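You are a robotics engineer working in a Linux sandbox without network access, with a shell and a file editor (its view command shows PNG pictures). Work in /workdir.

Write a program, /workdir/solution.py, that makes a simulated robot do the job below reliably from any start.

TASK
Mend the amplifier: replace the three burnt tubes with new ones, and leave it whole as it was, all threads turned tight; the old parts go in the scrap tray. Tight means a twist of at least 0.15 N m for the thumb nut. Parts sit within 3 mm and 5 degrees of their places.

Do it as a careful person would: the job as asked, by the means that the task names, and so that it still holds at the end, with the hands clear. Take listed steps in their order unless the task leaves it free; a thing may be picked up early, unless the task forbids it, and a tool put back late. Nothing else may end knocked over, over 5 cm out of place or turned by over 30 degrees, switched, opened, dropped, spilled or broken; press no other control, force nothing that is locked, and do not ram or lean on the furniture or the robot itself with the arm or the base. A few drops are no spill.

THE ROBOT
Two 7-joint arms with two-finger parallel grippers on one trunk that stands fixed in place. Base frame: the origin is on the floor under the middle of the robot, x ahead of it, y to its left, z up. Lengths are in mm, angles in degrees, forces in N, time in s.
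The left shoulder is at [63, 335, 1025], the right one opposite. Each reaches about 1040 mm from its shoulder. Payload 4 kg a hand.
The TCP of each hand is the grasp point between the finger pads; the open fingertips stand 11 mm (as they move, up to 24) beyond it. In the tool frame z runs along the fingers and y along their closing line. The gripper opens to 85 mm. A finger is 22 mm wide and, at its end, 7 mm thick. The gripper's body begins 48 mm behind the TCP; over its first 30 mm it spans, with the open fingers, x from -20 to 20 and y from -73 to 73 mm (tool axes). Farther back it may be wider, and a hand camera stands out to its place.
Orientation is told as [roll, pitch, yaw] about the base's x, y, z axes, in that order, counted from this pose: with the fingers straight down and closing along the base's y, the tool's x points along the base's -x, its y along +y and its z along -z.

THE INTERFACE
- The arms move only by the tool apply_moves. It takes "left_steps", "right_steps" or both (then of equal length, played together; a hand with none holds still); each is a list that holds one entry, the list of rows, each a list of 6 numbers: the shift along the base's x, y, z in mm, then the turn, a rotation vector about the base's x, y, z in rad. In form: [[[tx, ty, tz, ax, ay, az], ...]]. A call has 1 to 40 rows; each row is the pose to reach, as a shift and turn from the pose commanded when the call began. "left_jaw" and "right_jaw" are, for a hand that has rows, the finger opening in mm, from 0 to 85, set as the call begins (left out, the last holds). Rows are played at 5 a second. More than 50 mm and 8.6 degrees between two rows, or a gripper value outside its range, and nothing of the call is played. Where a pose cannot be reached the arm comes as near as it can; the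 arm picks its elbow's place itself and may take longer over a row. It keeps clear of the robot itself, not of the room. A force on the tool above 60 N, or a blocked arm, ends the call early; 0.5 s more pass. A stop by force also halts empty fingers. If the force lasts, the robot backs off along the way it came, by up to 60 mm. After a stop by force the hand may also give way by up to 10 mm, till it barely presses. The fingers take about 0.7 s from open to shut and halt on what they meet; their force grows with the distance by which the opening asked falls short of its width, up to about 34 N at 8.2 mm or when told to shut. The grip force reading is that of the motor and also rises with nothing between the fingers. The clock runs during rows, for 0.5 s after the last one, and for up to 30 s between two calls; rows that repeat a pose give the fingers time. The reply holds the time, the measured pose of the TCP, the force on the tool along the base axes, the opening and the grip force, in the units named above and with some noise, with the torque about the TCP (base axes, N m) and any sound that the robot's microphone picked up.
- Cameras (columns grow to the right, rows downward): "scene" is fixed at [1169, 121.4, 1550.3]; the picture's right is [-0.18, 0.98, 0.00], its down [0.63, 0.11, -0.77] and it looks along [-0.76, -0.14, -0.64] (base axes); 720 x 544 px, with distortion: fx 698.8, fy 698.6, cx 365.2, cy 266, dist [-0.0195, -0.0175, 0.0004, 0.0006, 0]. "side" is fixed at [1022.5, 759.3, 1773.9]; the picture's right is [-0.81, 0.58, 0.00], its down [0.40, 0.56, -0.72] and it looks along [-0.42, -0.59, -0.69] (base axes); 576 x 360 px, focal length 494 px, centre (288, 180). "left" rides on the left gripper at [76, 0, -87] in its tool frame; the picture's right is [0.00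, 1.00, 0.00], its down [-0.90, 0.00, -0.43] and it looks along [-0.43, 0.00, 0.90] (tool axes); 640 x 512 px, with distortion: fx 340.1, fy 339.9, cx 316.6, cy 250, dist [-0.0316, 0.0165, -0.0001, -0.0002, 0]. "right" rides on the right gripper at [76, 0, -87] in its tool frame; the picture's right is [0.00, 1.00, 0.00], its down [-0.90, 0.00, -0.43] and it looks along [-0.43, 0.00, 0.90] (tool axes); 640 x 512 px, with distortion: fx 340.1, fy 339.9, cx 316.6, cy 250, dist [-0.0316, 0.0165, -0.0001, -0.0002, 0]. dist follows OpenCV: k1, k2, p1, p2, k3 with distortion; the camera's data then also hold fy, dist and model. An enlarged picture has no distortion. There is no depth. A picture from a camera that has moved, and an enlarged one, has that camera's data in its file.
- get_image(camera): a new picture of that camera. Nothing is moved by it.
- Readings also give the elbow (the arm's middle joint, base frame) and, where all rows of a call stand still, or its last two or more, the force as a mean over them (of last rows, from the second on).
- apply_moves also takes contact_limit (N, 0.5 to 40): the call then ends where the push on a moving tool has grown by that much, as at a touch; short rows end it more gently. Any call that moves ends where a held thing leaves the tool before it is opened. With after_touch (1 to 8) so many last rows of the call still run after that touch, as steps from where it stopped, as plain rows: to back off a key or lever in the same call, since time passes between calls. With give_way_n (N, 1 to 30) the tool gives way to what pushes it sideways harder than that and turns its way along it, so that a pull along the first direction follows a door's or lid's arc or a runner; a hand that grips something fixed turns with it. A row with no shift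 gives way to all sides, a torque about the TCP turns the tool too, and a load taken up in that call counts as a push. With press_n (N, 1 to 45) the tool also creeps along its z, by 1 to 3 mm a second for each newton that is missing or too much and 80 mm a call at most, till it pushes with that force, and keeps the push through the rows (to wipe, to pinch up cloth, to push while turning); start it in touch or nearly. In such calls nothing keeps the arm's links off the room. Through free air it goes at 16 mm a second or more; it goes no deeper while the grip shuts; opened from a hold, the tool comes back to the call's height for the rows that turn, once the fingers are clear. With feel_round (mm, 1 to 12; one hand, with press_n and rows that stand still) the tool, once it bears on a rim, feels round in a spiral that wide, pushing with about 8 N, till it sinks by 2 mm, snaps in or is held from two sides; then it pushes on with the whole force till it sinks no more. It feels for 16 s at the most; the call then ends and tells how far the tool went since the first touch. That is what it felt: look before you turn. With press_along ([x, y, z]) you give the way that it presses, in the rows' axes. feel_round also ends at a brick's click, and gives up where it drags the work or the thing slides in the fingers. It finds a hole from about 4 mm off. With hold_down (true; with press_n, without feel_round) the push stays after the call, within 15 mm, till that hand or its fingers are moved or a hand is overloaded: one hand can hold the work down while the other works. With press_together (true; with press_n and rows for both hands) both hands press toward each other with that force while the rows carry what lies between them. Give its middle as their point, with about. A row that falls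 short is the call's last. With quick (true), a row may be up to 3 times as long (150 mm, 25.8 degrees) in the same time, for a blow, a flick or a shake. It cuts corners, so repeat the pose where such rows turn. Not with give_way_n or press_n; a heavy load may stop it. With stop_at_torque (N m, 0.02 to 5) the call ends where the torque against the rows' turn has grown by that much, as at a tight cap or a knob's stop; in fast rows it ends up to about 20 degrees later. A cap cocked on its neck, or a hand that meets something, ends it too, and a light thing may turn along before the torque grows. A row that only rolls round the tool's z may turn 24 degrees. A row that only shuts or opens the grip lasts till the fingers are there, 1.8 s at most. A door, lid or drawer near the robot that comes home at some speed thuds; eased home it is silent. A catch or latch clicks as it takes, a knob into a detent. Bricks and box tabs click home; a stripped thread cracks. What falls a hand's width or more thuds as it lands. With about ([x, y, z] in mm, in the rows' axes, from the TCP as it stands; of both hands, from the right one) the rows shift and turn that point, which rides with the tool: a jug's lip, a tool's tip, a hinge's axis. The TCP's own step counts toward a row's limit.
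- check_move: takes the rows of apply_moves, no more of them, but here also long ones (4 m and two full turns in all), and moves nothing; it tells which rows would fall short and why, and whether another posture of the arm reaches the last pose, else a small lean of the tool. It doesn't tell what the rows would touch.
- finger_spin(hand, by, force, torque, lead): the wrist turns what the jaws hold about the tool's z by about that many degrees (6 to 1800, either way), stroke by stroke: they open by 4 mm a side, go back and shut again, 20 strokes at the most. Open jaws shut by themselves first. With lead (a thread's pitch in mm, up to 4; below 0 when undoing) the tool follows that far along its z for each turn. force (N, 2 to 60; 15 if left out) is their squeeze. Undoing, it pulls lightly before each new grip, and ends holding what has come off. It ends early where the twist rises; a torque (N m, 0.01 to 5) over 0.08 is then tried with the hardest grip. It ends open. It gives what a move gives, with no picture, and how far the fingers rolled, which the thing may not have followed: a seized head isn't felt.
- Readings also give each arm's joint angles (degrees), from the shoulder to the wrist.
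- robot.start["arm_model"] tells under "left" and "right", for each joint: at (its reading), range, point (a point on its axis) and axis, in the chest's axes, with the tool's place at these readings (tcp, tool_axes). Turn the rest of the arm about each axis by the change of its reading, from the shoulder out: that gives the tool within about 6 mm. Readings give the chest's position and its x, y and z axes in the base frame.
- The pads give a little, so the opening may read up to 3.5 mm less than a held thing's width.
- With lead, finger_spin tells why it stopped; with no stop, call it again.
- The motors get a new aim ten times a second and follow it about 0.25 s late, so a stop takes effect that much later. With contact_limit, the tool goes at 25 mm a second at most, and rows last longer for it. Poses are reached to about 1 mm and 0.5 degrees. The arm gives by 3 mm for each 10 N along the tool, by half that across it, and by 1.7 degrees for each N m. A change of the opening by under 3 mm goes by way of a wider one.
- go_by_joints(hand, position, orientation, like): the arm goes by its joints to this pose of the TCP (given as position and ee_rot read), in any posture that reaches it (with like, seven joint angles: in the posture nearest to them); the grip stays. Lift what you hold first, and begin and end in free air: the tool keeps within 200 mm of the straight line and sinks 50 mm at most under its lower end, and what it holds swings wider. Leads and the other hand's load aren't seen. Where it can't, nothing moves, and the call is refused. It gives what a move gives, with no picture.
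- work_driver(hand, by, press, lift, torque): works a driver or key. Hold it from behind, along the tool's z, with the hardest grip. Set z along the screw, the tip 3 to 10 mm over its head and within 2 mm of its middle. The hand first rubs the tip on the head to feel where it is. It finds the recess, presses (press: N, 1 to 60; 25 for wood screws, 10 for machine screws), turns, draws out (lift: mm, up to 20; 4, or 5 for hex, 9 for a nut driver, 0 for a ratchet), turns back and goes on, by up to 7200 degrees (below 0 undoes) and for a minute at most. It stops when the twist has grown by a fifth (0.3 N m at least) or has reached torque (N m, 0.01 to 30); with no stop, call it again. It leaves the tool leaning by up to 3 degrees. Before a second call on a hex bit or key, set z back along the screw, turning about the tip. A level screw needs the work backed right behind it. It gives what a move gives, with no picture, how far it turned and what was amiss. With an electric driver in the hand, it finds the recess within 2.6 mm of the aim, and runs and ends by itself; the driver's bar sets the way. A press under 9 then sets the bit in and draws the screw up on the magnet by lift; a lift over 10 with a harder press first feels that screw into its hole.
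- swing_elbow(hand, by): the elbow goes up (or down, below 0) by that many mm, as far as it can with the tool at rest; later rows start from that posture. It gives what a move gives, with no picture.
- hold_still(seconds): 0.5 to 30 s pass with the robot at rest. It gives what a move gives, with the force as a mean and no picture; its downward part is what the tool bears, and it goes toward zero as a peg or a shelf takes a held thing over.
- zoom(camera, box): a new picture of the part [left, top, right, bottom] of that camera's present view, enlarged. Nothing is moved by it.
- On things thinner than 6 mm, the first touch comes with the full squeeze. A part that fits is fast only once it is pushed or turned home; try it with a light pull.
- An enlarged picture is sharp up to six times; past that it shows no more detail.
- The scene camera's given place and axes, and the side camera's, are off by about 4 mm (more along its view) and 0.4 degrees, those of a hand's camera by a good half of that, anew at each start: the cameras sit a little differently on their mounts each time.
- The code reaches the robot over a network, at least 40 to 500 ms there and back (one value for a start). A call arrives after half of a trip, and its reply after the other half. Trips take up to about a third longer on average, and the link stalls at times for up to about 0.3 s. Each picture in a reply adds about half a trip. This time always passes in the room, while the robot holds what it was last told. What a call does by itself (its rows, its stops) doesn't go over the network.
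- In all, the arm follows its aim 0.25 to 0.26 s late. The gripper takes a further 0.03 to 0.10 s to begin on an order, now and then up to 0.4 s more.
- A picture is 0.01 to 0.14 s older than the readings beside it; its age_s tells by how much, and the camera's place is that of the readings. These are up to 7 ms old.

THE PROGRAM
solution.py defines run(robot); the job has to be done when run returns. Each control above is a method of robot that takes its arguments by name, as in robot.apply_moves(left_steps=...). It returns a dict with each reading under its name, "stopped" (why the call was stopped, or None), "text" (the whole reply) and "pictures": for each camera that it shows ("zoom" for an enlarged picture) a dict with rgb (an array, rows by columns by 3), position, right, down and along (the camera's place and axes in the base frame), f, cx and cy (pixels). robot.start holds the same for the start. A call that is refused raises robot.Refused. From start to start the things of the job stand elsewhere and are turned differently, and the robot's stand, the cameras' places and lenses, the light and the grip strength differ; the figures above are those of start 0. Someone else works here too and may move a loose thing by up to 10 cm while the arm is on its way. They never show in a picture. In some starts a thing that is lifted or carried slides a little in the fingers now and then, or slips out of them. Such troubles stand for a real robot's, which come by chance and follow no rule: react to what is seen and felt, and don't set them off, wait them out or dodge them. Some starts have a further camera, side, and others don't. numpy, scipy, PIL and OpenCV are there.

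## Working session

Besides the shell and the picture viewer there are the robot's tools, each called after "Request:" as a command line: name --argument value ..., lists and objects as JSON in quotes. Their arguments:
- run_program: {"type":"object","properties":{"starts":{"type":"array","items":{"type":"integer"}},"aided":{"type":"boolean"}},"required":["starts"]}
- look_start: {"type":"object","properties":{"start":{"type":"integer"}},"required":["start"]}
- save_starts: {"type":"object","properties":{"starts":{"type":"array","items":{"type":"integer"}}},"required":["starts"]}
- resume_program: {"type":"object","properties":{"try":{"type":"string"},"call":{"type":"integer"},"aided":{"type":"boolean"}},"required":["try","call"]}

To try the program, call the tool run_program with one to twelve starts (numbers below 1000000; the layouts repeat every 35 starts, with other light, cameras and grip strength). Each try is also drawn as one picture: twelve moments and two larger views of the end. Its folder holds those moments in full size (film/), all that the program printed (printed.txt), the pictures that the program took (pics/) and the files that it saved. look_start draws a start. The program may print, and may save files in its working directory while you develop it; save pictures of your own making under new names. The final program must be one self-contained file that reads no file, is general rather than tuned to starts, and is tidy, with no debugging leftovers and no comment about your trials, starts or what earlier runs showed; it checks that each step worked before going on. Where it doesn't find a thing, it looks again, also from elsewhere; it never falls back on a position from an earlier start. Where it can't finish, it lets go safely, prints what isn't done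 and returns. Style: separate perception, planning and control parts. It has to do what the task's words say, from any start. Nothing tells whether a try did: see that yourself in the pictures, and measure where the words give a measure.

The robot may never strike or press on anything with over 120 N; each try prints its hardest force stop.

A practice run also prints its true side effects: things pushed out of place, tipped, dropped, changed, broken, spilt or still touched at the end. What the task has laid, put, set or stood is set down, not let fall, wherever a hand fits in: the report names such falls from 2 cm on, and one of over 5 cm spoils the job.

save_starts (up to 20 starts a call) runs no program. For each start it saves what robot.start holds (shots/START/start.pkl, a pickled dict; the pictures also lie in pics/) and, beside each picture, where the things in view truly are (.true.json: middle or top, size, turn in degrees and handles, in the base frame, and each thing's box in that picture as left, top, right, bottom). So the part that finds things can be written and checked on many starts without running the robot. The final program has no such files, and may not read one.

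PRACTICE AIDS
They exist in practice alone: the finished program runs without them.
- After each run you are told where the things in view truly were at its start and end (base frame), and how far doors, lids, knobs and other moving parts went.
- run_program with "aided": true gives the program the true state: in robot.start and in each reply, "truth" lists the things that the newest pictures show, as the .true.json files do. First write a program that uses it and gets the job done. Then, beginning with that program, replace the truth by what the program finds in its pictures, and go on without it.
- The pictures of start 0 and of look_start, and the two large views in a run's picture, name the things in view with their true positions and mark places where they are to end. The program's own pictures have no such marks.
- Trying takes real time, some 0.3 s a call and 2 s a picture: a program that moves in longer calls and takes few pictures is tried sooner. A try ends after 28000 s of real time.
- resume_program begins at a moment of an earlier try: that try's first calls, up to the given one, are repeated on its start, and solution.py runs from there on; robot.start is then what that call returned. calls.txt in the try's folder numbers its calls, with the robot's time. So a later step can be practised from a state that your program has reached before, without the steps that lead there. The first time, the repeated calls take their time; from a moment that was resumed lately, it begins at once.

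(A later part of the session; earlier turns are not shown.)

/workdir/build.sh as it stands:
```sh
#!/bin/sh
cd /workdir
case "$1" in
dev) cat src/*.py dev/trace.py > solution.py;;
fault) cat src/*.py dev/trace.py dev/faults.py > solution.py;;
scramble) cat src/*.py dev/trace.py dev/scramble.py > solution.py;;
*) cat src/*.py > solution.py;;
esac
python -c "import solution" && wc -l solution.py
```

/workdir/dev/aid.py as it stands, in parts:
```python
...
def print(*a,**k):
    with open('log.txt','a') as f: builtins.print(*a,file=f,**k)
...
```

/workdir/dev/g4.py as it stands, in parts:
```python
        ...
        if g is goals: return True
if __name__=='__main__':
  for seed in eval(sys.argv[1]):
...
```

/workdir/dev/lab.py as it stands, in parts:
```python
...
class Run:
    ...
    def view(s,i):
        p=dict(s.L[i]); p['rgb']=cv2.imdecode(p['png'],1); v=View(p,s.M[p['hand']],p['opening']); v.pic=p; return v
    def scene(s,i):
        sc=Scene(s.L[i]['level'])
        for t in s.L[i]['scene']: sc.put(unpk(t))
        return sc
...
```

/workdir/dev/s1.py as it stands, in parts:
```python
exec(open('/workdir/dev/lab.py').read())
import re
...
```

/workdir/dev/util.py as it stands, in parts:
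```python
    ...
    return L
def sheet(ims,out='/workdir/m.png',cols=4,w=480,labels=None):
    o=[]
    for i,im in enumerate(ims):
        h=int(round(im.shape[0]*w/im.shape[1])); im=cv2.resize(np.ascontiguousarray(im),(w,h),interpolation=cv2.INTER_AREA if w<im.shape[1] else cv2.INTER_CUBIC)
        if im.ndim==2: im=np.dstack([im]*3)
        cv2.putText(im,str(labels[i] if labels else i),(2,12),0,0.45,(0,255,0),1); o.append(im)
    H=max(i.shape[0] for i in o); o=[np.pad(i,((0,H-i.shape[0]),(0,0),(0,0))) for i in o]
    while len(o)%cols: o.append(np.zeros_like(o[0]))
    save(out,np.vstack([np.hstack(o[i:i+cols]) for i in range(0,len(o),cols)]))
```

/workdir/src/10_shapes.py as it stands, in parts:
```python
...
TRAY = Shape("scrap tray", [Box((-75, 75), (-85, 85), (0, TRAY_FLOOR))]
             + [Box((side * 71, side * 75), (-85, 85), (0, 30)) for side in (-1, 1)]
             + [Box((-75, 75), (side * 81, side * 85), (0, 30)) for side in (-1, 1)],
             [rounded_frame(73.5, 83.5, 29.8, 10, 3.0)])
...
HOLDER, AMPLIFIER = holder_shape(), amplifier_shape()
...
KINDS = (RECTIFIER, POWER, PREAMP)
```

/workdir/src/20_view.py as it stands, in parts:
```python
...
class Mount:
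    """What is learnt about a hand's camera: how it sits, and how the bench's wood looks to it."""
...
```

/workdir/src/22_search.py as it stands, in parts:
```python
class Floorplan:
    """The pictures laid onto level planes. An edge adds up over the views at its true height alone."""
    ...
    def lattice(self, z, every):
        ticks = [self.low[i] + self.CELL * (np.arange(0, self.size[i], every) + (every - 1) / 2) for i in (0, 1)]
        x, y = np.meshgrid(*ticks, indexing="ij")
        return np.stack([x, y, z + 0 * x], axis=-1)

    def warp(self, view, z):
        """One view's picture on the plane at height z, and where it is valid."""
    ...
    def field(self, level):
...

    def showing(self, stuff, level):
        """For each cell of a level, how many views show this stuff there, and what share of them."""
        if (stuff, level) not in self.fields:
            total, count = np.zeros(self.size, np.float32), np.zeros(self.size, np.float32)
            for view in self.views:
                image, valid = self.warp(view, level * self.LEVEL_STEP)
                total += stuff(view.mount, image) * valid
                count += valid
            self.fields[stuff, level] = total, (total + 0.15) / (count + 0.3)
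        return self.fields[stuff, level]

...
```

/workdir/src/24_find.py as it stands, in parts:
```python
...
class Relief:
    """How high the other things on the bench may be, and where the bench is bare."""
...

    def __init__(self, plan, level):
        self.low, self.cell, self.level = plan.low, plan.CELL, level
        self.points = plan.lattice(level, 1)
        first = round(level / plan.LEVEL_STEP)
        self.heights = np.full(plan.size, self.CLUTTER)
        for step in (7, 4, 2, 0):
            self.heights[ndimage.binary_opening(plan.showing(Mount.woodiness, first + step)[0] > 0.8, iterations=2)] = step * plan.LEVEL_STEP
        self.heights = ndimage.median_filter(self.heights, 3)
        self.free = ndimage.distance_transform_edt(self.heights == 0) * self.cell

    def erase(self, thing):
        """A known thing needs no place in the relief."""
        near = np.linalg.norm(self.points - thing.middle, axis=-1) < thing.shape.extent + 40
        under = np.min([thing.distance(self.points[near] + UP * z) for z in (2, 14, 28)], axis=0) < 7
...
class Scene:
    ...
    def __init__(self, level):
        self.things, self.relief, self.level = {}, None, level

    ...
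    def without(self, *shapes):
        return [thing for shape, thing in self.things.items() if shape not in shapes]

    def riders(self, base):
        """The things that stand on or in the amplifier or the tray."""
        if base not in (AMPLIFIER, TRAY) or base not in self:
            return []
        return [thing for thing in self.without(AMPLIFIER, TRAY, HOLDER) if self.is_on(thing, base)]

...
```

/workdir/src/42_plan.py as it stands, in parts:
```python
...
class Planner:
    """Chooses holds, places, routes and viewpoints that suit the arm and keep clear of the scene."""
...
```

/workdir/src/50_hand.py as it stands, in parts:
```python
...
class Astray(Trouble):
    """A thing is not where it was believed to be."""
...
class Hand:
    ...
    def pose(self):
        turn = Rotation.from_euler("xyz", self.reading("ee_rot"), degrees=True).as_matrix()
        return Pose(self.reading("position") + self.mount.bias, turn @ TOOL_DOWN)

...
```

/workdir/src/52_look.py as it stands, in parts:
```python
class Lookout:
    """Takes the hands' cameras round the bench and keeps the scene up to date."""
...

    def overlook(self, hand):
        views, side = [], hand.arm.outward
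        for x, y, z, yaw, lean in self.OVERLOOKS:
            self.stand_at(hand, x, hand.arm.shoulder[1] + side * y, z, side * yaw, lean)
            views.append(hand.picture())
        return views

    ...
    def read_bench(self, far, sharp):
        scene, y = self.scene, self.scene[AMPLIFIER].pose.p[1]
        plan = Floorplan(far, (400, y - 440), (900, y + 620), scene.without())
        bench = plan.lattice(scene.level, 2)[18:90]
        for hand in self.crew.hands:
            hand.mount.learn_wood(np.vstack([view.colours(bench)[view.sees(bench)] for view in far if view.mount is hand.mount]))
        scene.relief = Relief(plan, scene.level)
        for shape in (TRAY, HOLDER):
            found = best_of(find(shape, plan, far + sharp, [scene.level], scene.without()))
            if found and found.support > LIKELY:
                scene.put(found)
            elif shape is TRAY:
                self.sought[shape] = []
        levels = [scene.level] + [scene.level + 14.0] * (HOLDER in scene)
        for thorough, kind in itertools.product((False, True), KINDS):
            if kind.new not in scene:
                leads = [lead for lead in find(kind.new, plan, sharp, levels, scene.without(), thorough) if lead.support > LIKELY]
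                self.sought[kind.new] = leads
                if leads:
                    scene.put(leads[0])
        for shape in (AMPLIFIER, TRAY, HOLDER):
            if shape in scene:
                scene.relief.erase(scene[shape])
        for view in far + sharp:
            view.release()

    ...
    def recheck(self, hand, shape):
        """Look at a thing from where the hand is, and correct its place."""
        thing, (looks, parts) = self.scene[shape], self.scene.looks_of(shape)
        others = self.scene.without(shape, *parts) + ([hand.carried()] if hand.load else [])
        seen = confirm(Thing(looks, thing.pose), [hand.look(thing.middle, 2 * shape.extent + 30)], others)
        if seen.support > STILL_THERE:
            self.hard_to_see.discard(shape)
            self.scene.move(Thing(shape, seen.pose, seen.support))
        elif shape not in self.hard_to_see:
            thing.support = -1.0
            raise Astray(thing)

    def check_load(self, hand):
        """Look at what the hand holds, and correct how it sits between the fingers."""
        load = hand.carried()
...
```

```bash
cd /workdir && cat > dev/e1.py <<'EOF'
exec(open('/workdir/dev/lab.py').read())
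def survey_of(d):
    R=Run(d); last=max(i for i,p in enumerate(R.L) if 'survey' in p['tag'] or 'overlook' in p['tag'])
    idx=[i for i,p in enumerate(R.L[:last+1]) if ('overlook' in p['tag'] or p['tag'].endswith('survey')) and 'dist' in p and p['f']<400]
    sc=R.scene(last); y=sc[AMPLIFIER].pose.p[1]
    far=[R.view(i) for i in idx]
    return R,sc,R.scene(last+1),far,Floorplan(far,(400,y-440),(900,y+620),sc.without())
if __name__=='__main__':
    ims=[]
    for d in sys.argv[1:]:
        R,sc,sc2,far,plan=survey_of(d); rel=Relief(plan,sc.level)
        S=0;N=1e-3
        for v in far:
            im,ok=plan.warp(v,sc.level); S=S+im*ok[...,None]; N=N+ok[...,None]
        im=(255*(S/N/255)**0.7).astype(np.uint8)
        tot,share=plan.showing(Mount.woodiness,round(sc.level/4))
        def edge(m): return m&~ndimage.binary_erosion(m)
        im[edge(rel.heights==0)]=(0,255,0); im[edge(rel.free>20)]=(0,0,255)
        sh=np.repeat((share*255).astype(np.uint8)[...,None],3,-1)
        ims.append(np.hstack([im,sh])); print(d,len(far),sc[AMPLIFIER].pose.p)
    cv2.imwrite('/workdir/m.png',np.vstack(ims)[...,::-1])
EOF
ls runs | tail -40 | tr '\n' ' '; python dev/e1.py 025_start19 $(ls runs | grep ^024 | head -4)
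```

```text
020_start42 020_start47 020_start49 020_start51 020_start56 020_start57 020_start58 020_start59 020_start60 021_start0 021_start1 021_start2 021_start3 022_start3 022_start4 022_start5 022_start60 022_start7 022_start9 023_start3 023_start4 023_start5 023_start7 024_start61 024_start62 024_start64 024_start67 024_start700 024_start701 024_start702 024_start706 024_start713 024_start719 024_start728 024_start731 025_start1 025_start19 025_start25 025_start32 025_start33 025_start19 8 [651.07 -51.59 800.14]
024_start61 8 [605.69 -45.   799.61]
024_start62 8 [553.09 -92.8  800.16]
024_start64 8 [542.42   1.28 800.52]
024_start67 8 [545.81  -3.21 800.5 ]
```

View /workdir/m.png

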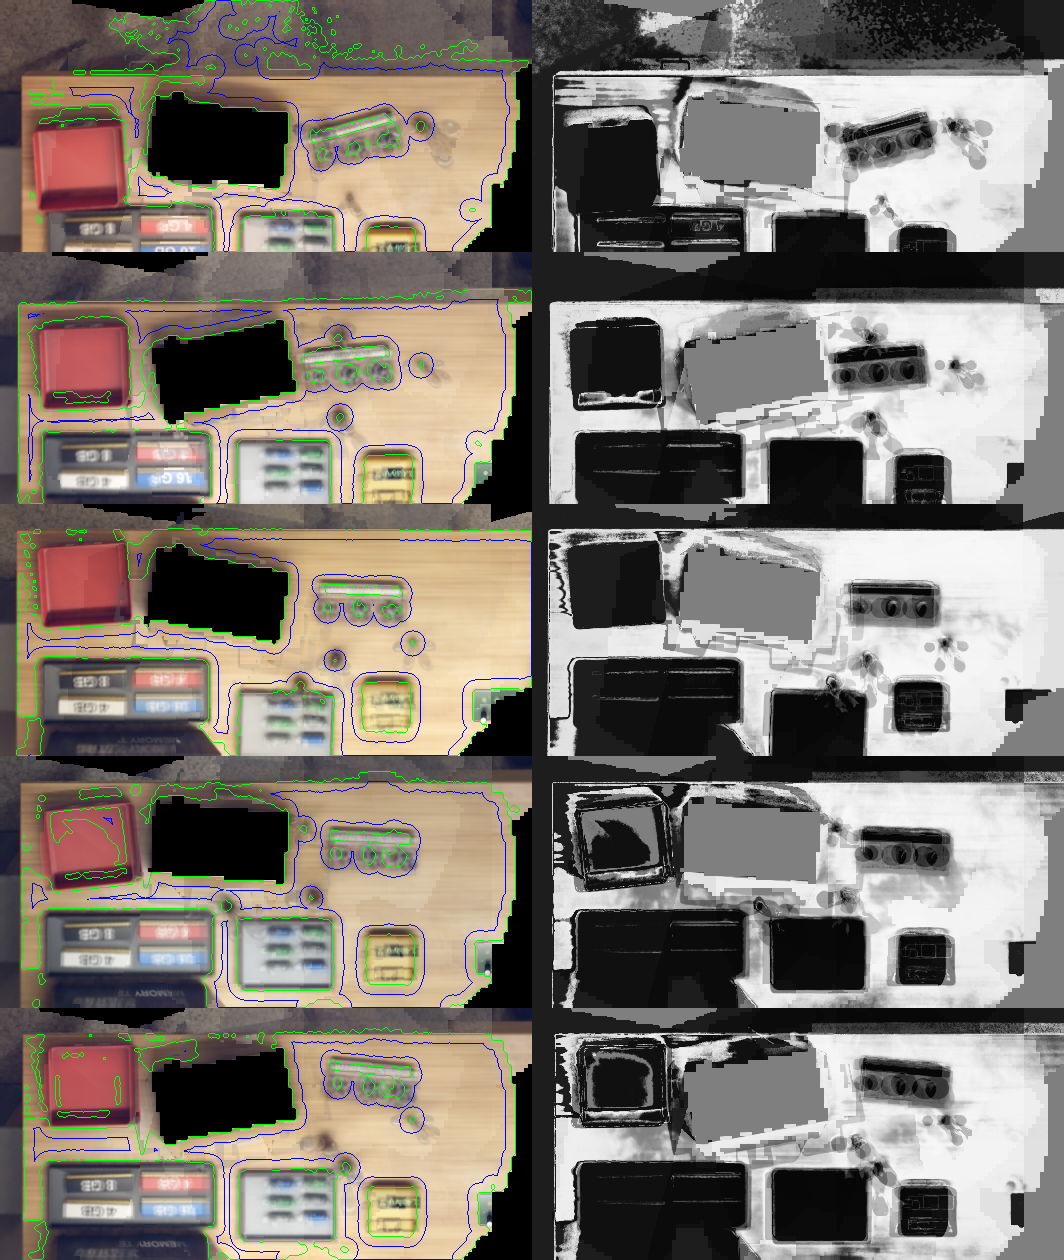

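```bash
cd /workdir && cat > dev/e2.py <<'EOF'
exec(open('/workdir/dev/e1.py').read().split("if __name__")[0])
for d in sys.argv[1:]:
    try: R,sc,sc2,far,plan=survey_of(d)
    except Exception as e: print(d,'x',e); continue
    f=plan.field(round(sc.level/4))[...,0]
    prof=f.mean(axis=1); xs=plan.low[0]+2*np.arange(len(prof)); ax,ay=sc[AMPLIFIER].pose.p[:2]
    m=xs<ax; p=np.where(m,prof,0); i=p.argmax(); q=p.copy(); q[max(0,i-4):i+5]=0
    py=f[i:].mean(axis=0)*-1; ys=plan.low[1]+2*np.arange(len(py)); py=np.where(ys<ay-150,py,0); j=py.argmax(); r=py.copy(); r[max(0,j-4):j+5]=0
    print(d,'amp %.0f %.0f'%(ax,ay),'edge',xs[i],'%.2f'%p[i],'next',xs[q.argmax()],'%.2f'%q.max(),'| right %.0f %.2f next %.0f %.2f'%(ys[j],py[j],ys[r.argmax()],r.max()))
EOF
python dev/e2.py $(ls runs | grep -E '^(019|020|024|025)')
```

```text
019_start100 amp 552 -85 edge 452.0 0.67 next 476.0 0.19 | right -499 0.54 next -485 0.12
019_start38 amp 555 -150 edge 452.0 0.66 next 464.0 0.19 | right -550 0.55 next -506 0.16
019_start40 amp 619 -90 edge 552.0 0.67 next 540.0 0.26 | right -500 0.57 next -452 0.18
019_start43 amp 604 -142 edge 502.0 0.72 next 492.0 0.17 | right -550 0.56 next -500 0.20
019_start45 amp 661 -115 edge 552.0 0.71 next 540.0 0.35 | right -499 0.54 next -313 0.20
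019_start52 amp 544 -146 edge 452.0 0.65 next 476.0 0.17 | right -550 0.56 next -504 0.17
019_start53 amp 609 -102 edge 502.0 0.65 next 492.0 0.26 | right -500 0.54 next -482 0.16
019_start55 amp 580 -157 edge 452.0 0.67 next 490.0 0.21 | right -549 0.55 next -505 0.13
019_start81 amp 609 -30 edge 500.0 0.75 next 516.0 0.20 | right -450 0.57 next -410 0.23
019_start85 amp 598 -132 edge 502.0 0.72 next 492.0 0.26 | right -550 0.56 next -498 0.25
020_start39 amp 564 -88 edge 452.0 0.68 next 476.0 0.22 | right -498 0.56 next -448 0.21
020_start42 amp 596 -106 edge 500.0 0.70 next 514.0 0.17 | right -500 0.56 next -450 0.20
020_start47 amp 622 -31 edge 552.0 0.68 next 540.0 0.30 | right -451 0.54 next -261 0.16
020_start49 amp 610 -113 edge 502.0 0.72 next 526.0 0.24 | right -499 0.56 next -451 0.25
020_start51 amp 607 -153 edge 502.0 0.71 next 492.0 0.24 | right -549 0.56 next -501 0.13
020_start56 amp 532 -52 edge 450.0 0.59 next 488.0 0.18 | right -450 0.56 next -400 0.24
020_start57 amp 528 -17 edge 452.0 0.56 next 426.0 0.14 | right -401 0.57 next -349 0.31
020_start58 amp 600 15 edge 502.0 0.72 next 492.0 0.26 | right -399 0.59 next -355 0.28
020_start59 amp 606 -150 edge 500.0 0.72 next 526.0 0.21 | right -550 0.54 next -500 0.08
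020_start60 amp 535 -19 edge 452.0 0.59 next 476.0 0.16 | right -401 0.59 next -353 0.13
024_start61 amp 606 -45 edge 502.0 0.71 next 516.0 0.17 | right -449 0.56 next -403 0.30
024_start62 amp 553 -93 edge 452.0 0.63 next 476.0 0.21 | right -501 0.56 next -453 0.25
024_start64 amp 542 1 edge 454.0 0.65 next 476.0 0.15 | right -399 0.59 next -355 0.26
024_start67 amp 546 -3 edge 452.0 0.59 next 476.0 0.23 | right -399 0.60 next -347 0.32
024_start700 amp 601 -10 edge 500.0 0.71 next 514.0 0.20 | right -400 0.59 next -356 0.19
024_start701 amp 565 -15 edge 452.0 0.68 next 476.0 0.30 | right -401 0.60 next -353 0.29
024_start702 amp 630 -24 edge 552.0 0.70 next 540.0 0.28 | right -450 0.57 next -412 0.21
024_start706 x [Errno 2] No such file or directory: '/workdir/runs/024_start706/log.pkl'
024_start713 amp 594 -53 edge 502.0 0.71 next 492.0 0.20 | right -449 0.57 next -405 0.28
024_start719 amp 652 -52 edge 552.0 0.70 next 540.0 0.27 | right -450 0.56 next -412 0.16
024_start728 amp 545 -109 edge 452.0 0.59 next 476.0 0.19 | right -501 0.55 next -459 0.22
024_start731 amp 558 69 edge 452.0 0.68 next 476.0 0.14 | right -349 0.69 next -293 0.29
025_start1 amp 565 -14 edge 452.0 0.67 next 476.0 0.30 | right -400 0.60 next -352 0.28
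025_start19 amp 651 -52 edge 552.0 0.73 next 540.0 0.28 | right -450 0.56 next -412 0.16
025_start25 amp 535 -19 edge 452.0 0.60 next 426.0 0.12 | right -401 0.59 next -355 0.14
025_start32 amp 546 -4 edge 452.0 0.58 next 476.0 0.22 | right -400 0.58 next -348 0.33
025_start33 amp 654 -56 edge 550.0 0.70 next 540.0 0.23 | right -448 0.55 next -428 0.12
```

```bash
cd /workdir && cat dev/ed.py && cat > /tmp/p.py <<'EOF'
exec(open('/workdir/dev/ed.py').read())
def rep(path, old, new):
    s=open(path).read(); assert s.count(old)==1,(path,old,s.count(old)); open(path,'w').write(s.replace(old,new))
rep('/workdir/src/22_search.py','''    def showing(self, stuff, level):
''','''    def bench_corner(self, z, inside):
        """Where the bench's near and right edges meet: they are the plainest long lines before a point on it."""
        across = self.field(round(z / self.LEVEL_STEP))[..., 0]
        rows, columns = ((inside[:2] - self.low) / self.CELL).astype(int)
        near = across[:rows].mean(axis=1).argmax()
        return self.low + self.CELL * np.array([near, across[near:, :columns].mean(axis=0).argmin()])

    def showing(self, stuff, level):
''')
rep('/workdir/src/24_find.py','''    def __init__(self, plan, level):
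        self.low, self.cell, self.level = plan.low, plan.CELL, level
        self.points = plan.lattice(level, 1)
''','''    def __init__(self, plan, level, corner):
        self.low, self.cell, self.level = plan.low, plan.CELL, level
        self.points = plan.lattice(level, 1)
        self.on_bench = (self.points[..., :2] > corner + 6).all(axis=-1)
''')
rep('/workdir/src/24_find.py','''        self.heights = ndimage.median_filter(self.heights, 3)
        self.free = ndimage.distance_transform_edt(self.heights == 0) * self.cell
''','''        self.heights = ndimage.median_filter(self.heights, 3)
        self.free = self.bare_radii()

    def bare_radii(self):
        return ndimage.distance_transform_edt((self.heights == 0) & self.on_bench) * self.cell
''')
rep('/workdir/src/24_find.py','''        self.free = ndimage.distance_transform_edt(self.heights == 0) * self.cell
''','''        self.free = self.bare_radii()
''')
rep('/workdir/src/52_look.py','''        bench = plan.lattice(scene.level, 2)[18:90]
''','''        corner, points = plan.bench_corner(scene.level, scene[AMPLIFIER].pose.p), plan.lattice(scene.level, 2)
        bench = points[(np.abs(points[:, 0, 0] - corner[0] - 165) < 145)][:, points[0, :, 1] > corner[1] + 10]
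''')
rep('/workdir/src/52_look.py','Relief(plan, scene.level)','Relief(plan, scene.level, corner)')
rep('/workdir/src/52_look.py','''        elif shape not in self.hard_to_see:
            thing.support = -1.0
            raise Astray(thing)
''','''        elif shape not in self.hard_to_see:
            if thing in self.scene.riders(AMPLIFIER):
                self.recheck(hand, AMPLIFIER)
            self.scene[shape].support = -1.0
            raise Astray(self.scene[shape])
''')
rep('/workdir/src/52_look.py','points[(np.abs(points[:, 0, 0] - corner[0] - 165) < 145)]','points[np.abs(points[:, 0, 0] - corner[0] - 165) < 145]')
EOF
python /tmp/p.py && grep -n "Relief(" -r dev/*.py | head; grep -n "class Thing" -A50 src/20_view.py | head -80; ./build.sh scramble
```

```text
def sub(p,*pairs):
    p='/workdir/'+p; s=open(p).read()
    for a,b in pairs:
        assert s.count(a)==1,(p,a,s.count(a))
        s=s.replace(a,b)
    open(p,'w').write(s)
def between(p,a,b,new):
    p='/workdir/'+p; s=open(p).read(); assert s.count(a)==1,(a,s.count(a)); i=s.index(a); j=s.index(b,i+1) if b else len(s)
    open(p,'w').write(s[:i]+new+s[j:])
dev/e1.py:11:        R,sc,sc2,far,plan=survey_of(d); rel=Relief(plan,sc.level)
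dev/g1.py:9:    sc=R.scene(index); sc.relief=Relief(plan,sc.level)
dev/t1.py:7:    plan=Floorplan(V,(400,A.p[1]-440),(900,A.p[1]+620),others); r=Relief(plan,800.)
151:class Thing:
152-    """A shape at a pose; support is the share of its outline that the pictures showed."""
153-
154-    def __init__(self, shape, pose, support=0.0):
155-        self.shape, self.pose, self.support = shape, pose, support
156-
157-    @property
158-    def middle(self):
159-        return self.pose.point(self.shape.middle)
160-
161-    @property
162-    def tilt(self):
163-        return angle_between(self.pose.axis, UP)
164-
165-    def skin(self, spacing=8.0):
166-        return self.pose.point(self.shape.skin(spacing))
167-
168-    def distance(self, points, limit=15.0):
169-        return self.shape.distance(self.pose.local(points), limit)
170-
171-    def overlaps(self, other):
172-        """Whether the two cannot both be where they are believed to be."""
173-        core = self.pose.point(self.shape.middle + 0.6 * (self.shape.skin(8.0) - self.shape.middle))
174-        return np.mean(other.distance(core) < 0) > 0.12
175-
176-    def outline(self, view, others=()):
177-        """The edges that this view can see, in the thing's own axes."""
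178-        edges = self.shape.outline(self.pose.local(view.camera.p))
179-        edges = edges[view.sees(self.pose.point(edges[:, :3]))]
180-        return edges[~hidden(self.pose.point(edges[:, :3]), view.camera.p, others)]
181-
182-
183-def hidden(points, eye, things):
184-    """Which of the points lie behind one of the things, seen from the eye."""
185-    behind = np.zeros(len(points), bool)
186-    rays = unit(eye - points)
187-    for thing in things:
188-        offset = thing.middle - points
189-        nearest = np.maximum((offset * rays).sum(axis=1), 0)
190-        near = ~behind & (np.linalg.norm(offset - rays * nearest[:, None], axis=1) < thing.shape.extent)
191-        if near.any():
192-            behind[near] = thing.shape.hides(thing.pose.local(points[near]), thing.pose.local(eye))
193-    return behind
194-
195-
196-def placed(edges, pose):
197-    return np.column_stack([pose.point(edges[:, :3]), edges[:, 3:6] @ pose.R.T, edges[:, 6]])
198-
199-
200-def nudged(pose, twist, hinge):
201-    """The pose shifted and turned by a twist that is told in the hinge's axes."""
2489 solution.py
```

```bash
cd /workdir && cat > dev/e3.py <<'EOF'
exec(open('/workdir/dev/e1.py').read().split("if __name__")[0])
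import types
ims=[]
for d in sys.argv[2:]:
    R,sc,sc2,far,plan=survey_of(d)
    last=max(i for i,p in enumerate(R.L) if 'survey' in p['tag'] or 'overlook' in p['tag'])
    sharp=[R.view(i) for i,p in enumerate(R.L[:last+1]) if p['tag'].endswith('survey') and p['f']>400]
    crew=types.SimpleNamespace(hands=[types.SimpleNamespace(mount=m) for m in R.M.values()])
    lo=Lookout(crew,Planner(sc)); lo.read_bench(far,sharp)
    print(d,len(sharp),*['%s %.1f %.2f/%.2f;'%(s.name[:9],np.linalg.norm(sc[s].middle-sc2[s].middle),sc[s].support,sc2[s].support) if s in sc and s in sc2 else s.name+' MISSING %d %d'%(s in sc,s in sc2) for s in (TRAY,HOLDER,*[k.new for k in KINDS])],flush=True)
    S=0;N=1e-3
    for v in far:
        im,ok=plan.warp(v,sc.level); S=S+im*ok[...,None]; N=N+ok[...,None]
    im=(255*(S/N/255)**0.7).astype(np.uint8)
    def edge(m): return m&~ndimage.binary_erosion(m)
    im[edge(sc.relief.heights==0)]=(0,255,0); im[edge(sc.relief.free>20)]=(0,0,255); ims.append(im)
ims+=[0*ims[0]]*(len(ims)%2)
cv2.imwrite(sys.argv[1],np.vstack([np.hstack(ims[i:i+2]) for i in range(0,len(ims),2)])[...,::-1])
EOF
(python dev/e3.py m.png 025_start19 019_start40 019_start45 020_start47 024_start702 024_start719 024_start713 024_start700 > /tmp/e3a.txt 2>&1 &  python dev/e3.py m2.png 024_start61 019_start43 019_start53 019_start81 019_start85 020_start42 024_start62 024_start64 024_start731 > /tmp/e3b.txt 2>&1; wait); cat /tmp/e3a.txt /tmp/e3b.txt
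```

```text
025_start19 12 scrap tra 78.1 0.74/0.74; tube hold 0.0 0.70/0.70; new recti 0.0 0.61/0.61; new power 84.9 0.60/0.60; new pream 0.0 0.51/0.51;
019_start40 12 scrap tra 1.0 0.79/0.65; tube hold 0.0 0.57/0.57; new recti 0.0 0.52/0.52; new power 0.0 0.55/0.55; new pream 0.0 0.42/0.42;
019_start45 12 scrap tra 1.2 0.77/0.60; tube hold 0.0 0.71/0.71; new recti 0.0 0.59/0.59; new power 0.0 0.64/0.64; new pream 0.0 0.50/0.50;
020_start47 12 scrap tra 0.1 0.70/0.70; tube hold 0.0 0.68/0.68; new recti 0.0 0.58/0.58; new power 0.0 0.58/0.58; new pream 0.0 0.46/0.46;
024_start702 12 scrap tra 0.0 0.82/0.82; tube hold 0.0 0.72/0.72; new recti 0.0 0.62/0.62; new power 0.0 0.62/0.62; new pream 0.0 0.49/0.49;
024_start719 12 scrap tra 0.0 0.70/0.70; tube hold 0.0 0.58/0.58; new recti 0.0 0.49/0.49; new power 0.0 0.50/0.50; new preamp tube MISSING 1 0
024_start713 12 scrap tra 0.1 0.79/0.78; tube hold 0.0 0.75/0.75; new recti 0.0 0.62/0.62; new power 0.0 0.57/0.57; new pream 0.0 0.34/0.34;
024_start700 12 scrap tra 0.0 0.80/0.80; tube hold 0.0 0.67/0.67; new recti 0.0 0.55/0.55; new power 0.0 0.60/0.60; new pream 0.0 0.33/0.33;
024_start61 12 scrap tra 0.0 0.80/0.80; tube hold 0.0 0.57/0.57; new recti 0.0 0.52/0.52; new power 0.0 0.57/0.57; new pream 0.0 0.56/0.56;
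019_start43 12 scrap tra 1.9 0.68/0.50; tube hold 0.0 0.76/0.76; new recti 0.0 0.49/0.49; new power 0.0 0.62/0.62; new pream 0.0 0.41/0.41;
019_start53 12 scrap tra 1.5 0.76/0.53; tube hold 0.0 0.69/0.69; new recti 0.0 0.57/0.57; new power 0.0 0.57/0.57; new pream 0.0 0.45/0.45;
019_start81 12 scrap tra 1.3 0.75/0.59; tube hold 0.0 0.63/0.63; new recti 0.0 0.34/0.34; new power 0.0 0.51/0.51; new pream 0.0 0.40/0.40;
019_start85 12 scrap tra 1.1 0.78/0.57; tube hold 0.0 0.69/0.69; new recti 0.0 0.41/0.41; new power 0.0 0.64/0.64; new pream 0.0 0.53/0.53;
020_start42 12 scrap tra 0.0 0.77/0.77; tube hold 0.0 0.67/0.67; new recti 0.0 0.57/0.57; new power 0.0 0.55/0.55; new pream 0.0 0.48/0.48;
024_start62 12 scrap tra 0.0 0.80/0.80; tube hold 0.0 0.65/0.65; new recti 0.0 0.58/0.58; new power 0.0 0.60/0.60; new pream 0.0 0.45/0.45;
024_start64 12 scrap tra 0.0 0.81/0.81; tube hold 0.0 0.70/0.70; new recti 0.0 0.61/0.61; new power 0.0 0.51/0.51; new pream 0.0 0.46/0.46;
024_start731 12 scrap tra 0.0 0.77/0.77; tube hold 0.0 0.72/0.72; new recti 0.0 0.45/0.45; new power 0.0 0.54/0.54; new pream 0.0 0.53/0.53;
```

View /workdir/m.png

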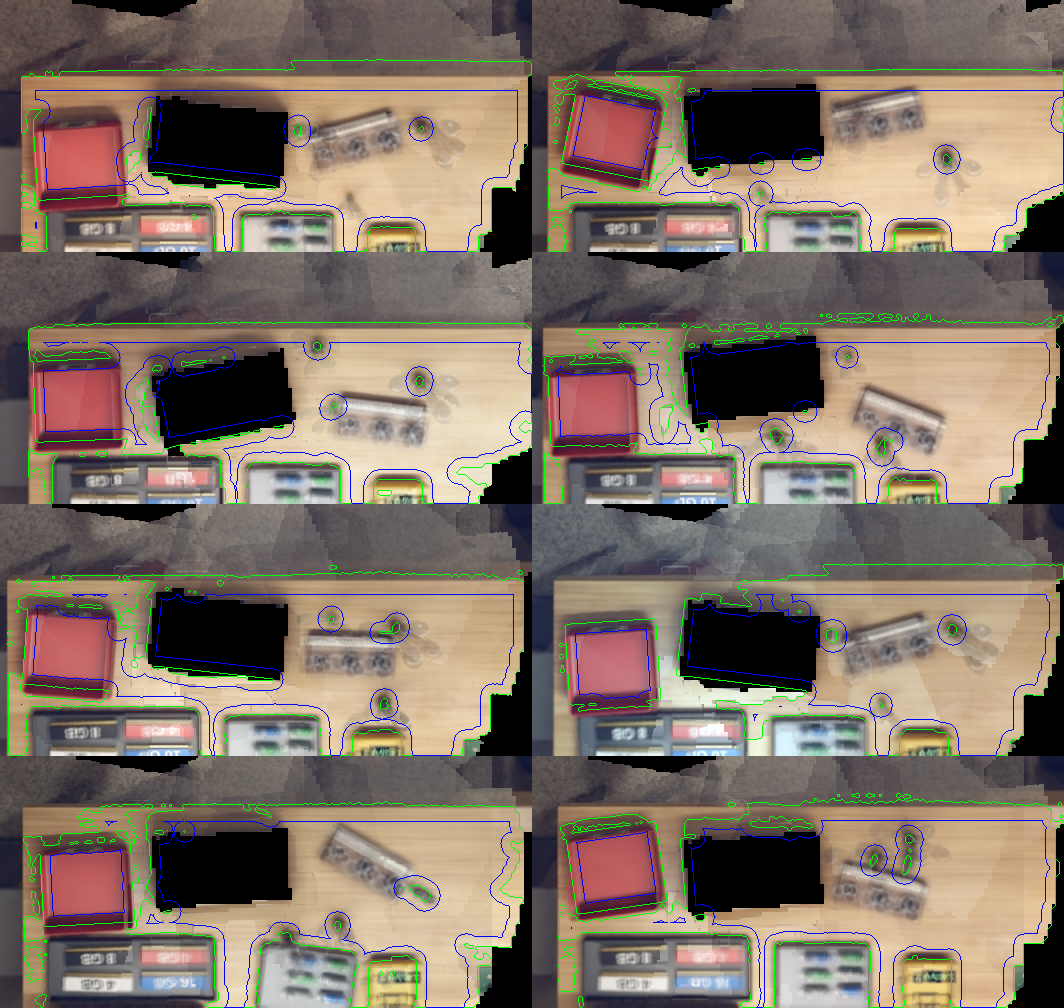

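Request:
run_program --starts '[19,33]' --aided true

```text
start 19: the program ran to its end; ended at 1322 s after 508 calls; force stops 0; side effects: none; picture: runs/026_start19/film.png
truly, at the start (base frame, mm): headphone amplifier middle [675.0, -55.0, 880.0], turned -97.0 degrees; tube guard middle [651.0, -52.0, 938.0], turned -97.0 degrees; tube middle [648.0, 346.0, 839.0], turned 129.0 degrees; tube middle [659.0, 153.0, 851.0], turned -21.0 degrees; tube middle [794.0, 206.0, 826.0], turned 73.0 degrees; tube middle [641.0, -134.0, 879.0], turned -97.0 degrees; thumb nut middle [651.0, -52.0, 951.0], turned -97.0 degrees; burnt tube middle [660.0, 29.0, 892.0], turned -97.0 degrees; burnt tube middle [655.0, -17.0, 890.0], turned -97.0 degrees; burnt tube middle [646.0, -92.0, 879.0], turned -97.0 degrees; tamp scrap top [714.0, -330.0, 804.0], turned -86.0 degrees
truly, at the end (base frame, mm): headphone amplifier middle [674.0, -55.0, 880.0], turned -97.0 degrees; tube guard middle [650.0, -52.0, 938.0], turned -97.0 degrees; tube middle [660.0, 29.0, 892.0], turned -43.0 degrees; tube middle [655.0, -16.0, 890.0], turned -28.0 degrees; tube middle [646.0, -92.0, 879.0], turned 96.0 degrees; tube middle [641.0, -134.0, 879.0], turned -97.0 degrees; thumb nut middle [651.0, -52.0, 951.0], turned 147.0 degrees; burnt tube middle [706.0, -337.0, 820.0], turned 100.0 degrees; burnt tube middle [706.0, -402.0, 819.0], turned 95.0 degrees; burnt tube middle [699.0, -288.0, 815.0], turned 92.0 degrees; tamp scrap top [727.0, -334.0, 804.0], turned -89.0 degrees
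truly, parts that move: battery tester test button slides from 0 (shut) to 3 (open) mm: -0 at the start, -0 to -0 on the way, -0 at the end; tester cradle contact spring slides from 0 (shut) to 2 (open) mm: -0 at the start, -0 to -0 on the way, -0 at the end
The amplifier is mended.

start 33: the program ran to its end; ended at 1319 s after 522 calls; force stops 0; side effects: none; picture: runs/026_start33/film.png
truly, at the start (base frame, mm): headphone amplifier middle [676.0, -48.0, 880.0], turned -69.0 degrees; tube guard middle [654.0, -57.0, 938.0], turned -69.0 degrees; tube middle [686.0, 282.0, 853.0], turned 137.0 degrees; tube middle [799.0, 195.0, 837.0], turned -76.0 degrees; tube middle [630.0, 236.0, 826.0], turned 128.0 degrees; tube middle [684.0, -133.0, 879.0], turned -69.0 degrees; thumb nut middle [654.0, -57.0, 951.0], turned -69.0 degrees; burnt tube middle [624.0, 20.0, 892.0], turned -69.0 degrees; burnt tube middle [641.0, -23.0, 890.0], turned -69.0 degrees; burnt tube middle [668.0, -94.0, 879.0], turned -69.0 degrees; tamp scrap top [671.0, -335.0, 804.0], turned -97.0 degrees; scrap tray middle [671.0, -335.0, 815.0], turned -97.0 degrees
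truly, at the end (base frame, mm): headphone amplifier middle [676.0, -48.0, 880.0], turned -69.0 degrees; tube guard middle [653.0, -57.0, 938.0], turned -69.0 degrees; tube middle [624.0, 20.0, 892.0], turned 171.0 degrees; tube middle [641.0, -23.0, 890.0], turned 170.0 degrees; tube middle [668.0, -94.0, 879.0], turned 165.0 degrees; tube middle [683.0, -133.0, 879.0], turned -69.0 degrees; thumb nut middle [654.0, -57.0, 951.0], turned -34.0 degrees; burnt tube middle [646.0, -395.0, 820.0], turned -100.0 degrees; burnt tube middle [719.0, -369.0, 819.0], turned 171.0 degrees; burnt tube middle [675.0, -291.0, 815.0], turned 84.0 degrees; tamp scrap top [672.0, -335.0, 804.0], turned -97.0 degrees; scrap tray middle [672.0, -335.0, 815.0], turned -97.0 degrees
truly, parts that move: battery tester test button slides from 0 (shut) to 3 (open) mm: -0 at the start, -0 to -0 on the way, -0 at the end; tester cradle contact spring slides from 0 (shut) to 2 (open) mm: -0 at the start, -0 to -0 on the way, -0 at the end
The amplifier is mended.
```

```bash
cd /workdir; for s in 19 33; do echo == $s; grep -n "TROUBLE\|FAILED\|SHORT\|thud\|INJECT" runs/026_start$s/log.txt | cut -c1-200; done; grep -n "tray\|burnt" runs/026_start19/log.txt | cut -c1-220; sed -n 12,26p runs/026_start33/log.txt | cut -c1-220
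```

```text
== 19
10:124 INJECT shift scrap tray
11:124 INJECT shift new power tube
22:396 TROUBLE Trouble the thumb nut did not come down where it should ['<module>', 'run', 'run', 'run', 'persist', 'set_down']
26:406 TROUBLE Trouble the thumb nut did not come down where it should ['<module>', 'run', 'run', 'run', 'persist', 'set_down']
56:532 TROUBLE Astray the scrap tray is not where it should be ['scrap', 'set_down', 'carry', 'recheck']
== 33
12:144 INJECT shift amplifier
17:161 TROUBLE Astray the amplifier is not where it should be ['straddle_nut', 'approach', 'recheck', 'recheck']
25:433 TROUBLE Trouble the thumb nut cannot be put in its place as it is held ['run', 'run', 'persist', 'set_down', 'carry']
26:433 TROUBLE Trouble the thumb nut cannot be put in its place as it is held ['run', 'run', 'persist', 'set_down', 'carry']
27:433 TROUBLE Trouble the thumb nut cannot be put in its place as it is held ['persist', 'free_hands', 'put_aside', 'set_down', 'carry']
28:433 TROUBLE Trouble the thumb nut cannot be put in its place as it is held ['persist', 'free_hands', 'put_aside', 'set_down', 'carry']
29:433 TROUBLE Trouble the thumb nut cannot be put in its place as it is held ['persist', 'free_hands', 'put_aside', 'set_down', 'carry']
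30:433 TROUBLE Trouble the thumb nut cannot be put in its place as it is held ['persist', 'free_hands', 'put_aside', 'set_down', 'carry']
31:433 TROUBLE Trouble the thumb nut cannot be put in its place as it is held ['persist', 'free_hands', 'put_aside', 'set_down', 'carry']
32:433 TROUBLE Trouble the thumb nut cannot be put in its place as it is held ['persist', 'free_hands', 'put_aside', 'set_down', 'carry']
33:433 TROUBLE Trouble the thumb nut cannot be put in its place as it is held ['persist', 'free_hands', 'put_aside', 'set_down', 'carry']
34:433 TROUBLE Trouble the thumb nut cannot be put in its place as it is held ['persist', 'free_hands', 'put_aside', 'set_down', 'carry']
35:433 TROUBLE Trouble the thumb nut cannot be put in its place as it is held ['persist', 'free_hands', 'put_aside', 'set_down', 'carry']
5:124  find#28 2s scrap tray <scrap tray [ 713.3 -330.8  814.6] tilt0 b3.6 s0.74 >
10:124 INJECT shift scrap tray
47:499 STEP tell which preamp tube is burnt
49:511  cap burnt preamp tube 166.33333333333331
50:511 STEP scrap the burnt preamp tube
51:511  plan 2s burnt preamp tube 48 arm-1 lean20 c0.3+1.9 jaw39 tilt20
53:522  at burnt preamp tube right [645.  -94.9 901.1] [  23.   43.   17.   75.  -34.   56. -106.]
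55:532  confirm#40 <scrap tray [ 754.9 -383.1  814.6] tilt0 b3.3 s0.09 ERR[ 27.9 -49.1  -0.4] tilt0> moved [-8.4  7.7 -0. ]
56:532 TROUBLE Astray the scrap tray is not where it should be ['scrap', 'set_down', 'carry', 'recheck']
57:554  find#44 1s scrap tray <scrap tray [ 726.7 -333.8  815. ] tilt0 b1.4 s0.73 ERR[-0.3  0.2 -0. ] tilt0>
58:559  confirm#44 <scrap tray [ 726.9 -333.7  815. ] tilt0 b1.3 s0.72 ERR[-0.1  0.3 -0. ] tilt0> moved [0.2 0.  0. ]
59:559  inhand#45 <burnt preamp tube [ 702.  -288.5  903.3] tilt49 b-178.6 s0.47 ERR[0.  0.5 2.3] tilt51> foot [ 1.8  0.  -1.3] ang2.2 prior ERR[-1.5  0.5 -0.4] tilt51
60:559  over burnt preamp tube right [ 682.1 -288.7  838.2] tilt34 c1.7 jaw39 op20.4 [  2.  32.  -4.  98.  12.  19. -13.]
62:572  release burnt preamp tube [-1.  -0.   0.8] [ 0.2 -0.3 -0.2]
63:598  find#49 2s burnt preamp tube <burnt preamp tube [ 699.7 -287.9  814.6] tilt88 b-178.2 s0.52 ERR[ 0.7  0.1 -0.4] tilt90>
64:598 STEP scrap the burnt power tube
65:598  plan 3s burnt power tube 48 arm-1 lean20 c0.3+3.6 jaw45 tilt20
67:617  at burnt power tube right [653.5 -13.1 923.4] [ 29.  59. -28.  40.  43.  88.  80.]
69:627  confirm#50 <scrap tray [ 726.8 -333.8  815. ] tilt0 b1.3 s0.71 ERR[-0.2  0.2 -0. ] tilt0> moved [-0.2 -0.3 -0. ]
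70:627  inhand#51 <burnt power tube [ 714.7 -378.7  909.8] tilt52 b-178.6 s0.49 ERR[0.7 0.3 0.8] tilt52> foot [0.2 0.  0.3] ang0.1 prior ERR[0.3 0.2 0.9] tilt52
71:627  over burnt power tube right [ 690.3 -379.8  857.5] tilt33 c1.0 jaw45 op25.9 [-8. 31. -8. 97. 20. 20.  1.]
73:640  release burnt power tube [ 1.   0.4 -0.5] [-0.1  0.6  0.6]
74:666  find#55 2s burnt preamp tube <burnt preamp tube [ 699.8 -287.9  814.3] tilt88 b-178.1 s0.54 ERR[ 0.8  0.1 -0.7] tilt90>
75:666  find#55 2s burnt power tube <burnt power tube [ 706.1 -401.2  818.7] tilt92 b-176.9 s0.51 ERR[ 0.1  0.8 -0.3] tilt92>
76:666 STEP scrap the burnt rectifier tube
77:666  plan 1s burnt rectifier tube 48 arm-1 lean20 c0.3+0.8 jaw47 tilt20
79:686  at burnt rectifier tube right [659.1  26.8 928.5] [  27.   48.    4.   58.  -19.   60. -129.]
81:698  confirm#56 <scrap tray [ 727.  -333.7  815. ] tilt0 b1.3 s0.73 ERR[ 0.   0.3 -0. ] tilt0> moved [ 0. -0.  0.]
82:698  inhand#57 <burnt rectifier tube [ 715.  -334.1  906.9] tilt62 b-179.2 s0.52 ERR[0.  0.9 0.9] tilt62> foot [1.6 0.1 0.9] ang0.2 prior ERR[-1.7  0.7  0.6] tilt62
83:698  over burnt rectifier tube right [ 681.4 -333.9  851.2] tilt43 c1.6 jaw47 op27.8 [ 14.  30.  15. 110.  33.  -1. -23.]
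85:710  release burnt rectifier tube [ 0.1 -0.1 -0.5] [ 0.   0.4 -0.5]
86:737  find#61 1s burnt preamp tube <burnt preamp tube [ 699.7 -287.7  814.3] tilt88 b-178.4 s0.53 ERR[ 0.7  0.3 -0.7] tilt90>
87:737  find#61 1s burnt power tube <burnt power tube [ 706.1 -401.1  818.4] tilt92 b-176.8 s0.51 ERR[ 0.1  0.9 -0.6] tilt92>
88:737  find#61 1s burnt rectifier tube <burnt rectifier tube [ 705.6 -336.3  819.4] tilt91 b-173.4 s0.51 ERR[-0.4  0.7 -0.6] tilt92>
144 INJECT shift amplifier
144 STEP unscrew the thumb nut
144  plan 2s thumb nut 14 arm1 lean0 c0.0+3.2 jaw42 tilt0
161  confirm#28 <thumb nut [624.4  -7.1 950.6] tilt0 b21.3 s0.09 ERR[-29.6  49.9  -0.4] tilt0> moved [ 0.7  3.9 -0. ]
161  confirm#29 <amplifier [652.5  -4.  879.6] tilt0 b24.6 s0.10 ERR[-23.   44.2  -0.4] tilt0> moved [ 7.9 -2.5  0. ]
161 TROUBLE Astray the amplifier is not where it should be ['straddle_nut', 'approach', 'recheck', 'recheck']
180  find#33 14s amplifier <amplifier [675.2 -47.8 879.4] tilt0 b21.5 s0.50 ERR[-0.3  0.3 -0.6] tilt0>
180  plan 1s thumb nut 14 arm-1 lean3 c0.8+2.5 jaw42 tilt3
205  confirm#33 <thumb nut [653.6 -56.2 950.4] tilt0 b21.5 s0.56 ERR[-0.4  0.8 -0.6] tilt0> moved [-0.2  0.   0. ]
211  at thumb nut right [653.3 -56.6 969.9] [ 32.  50.  22.  44. -17.  85.   4.]
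289    finger_spin right ['fingers rolled: -880.0']  [654.5 -57.1 971.8] 35.6
360    finger_spin right ['fingers rolled: -730.0']  [654.1 -56.9 974.4] 35.6
428    finger_spin right ['fingers rolled: -720.0'] it has come off its thread and is still held [653.8 -56.4 980.1] 24.3
433 TROUBLE Trouble the thumb nut cannot be put in its place as it is held ['run', 'run', 'persist', 'set_down', 'carry']
433 TROUBLE Trouble the thumb nut cannot be put in its place as it is held ['run', 'run', 'persist', 'set_down', 'carry']
```

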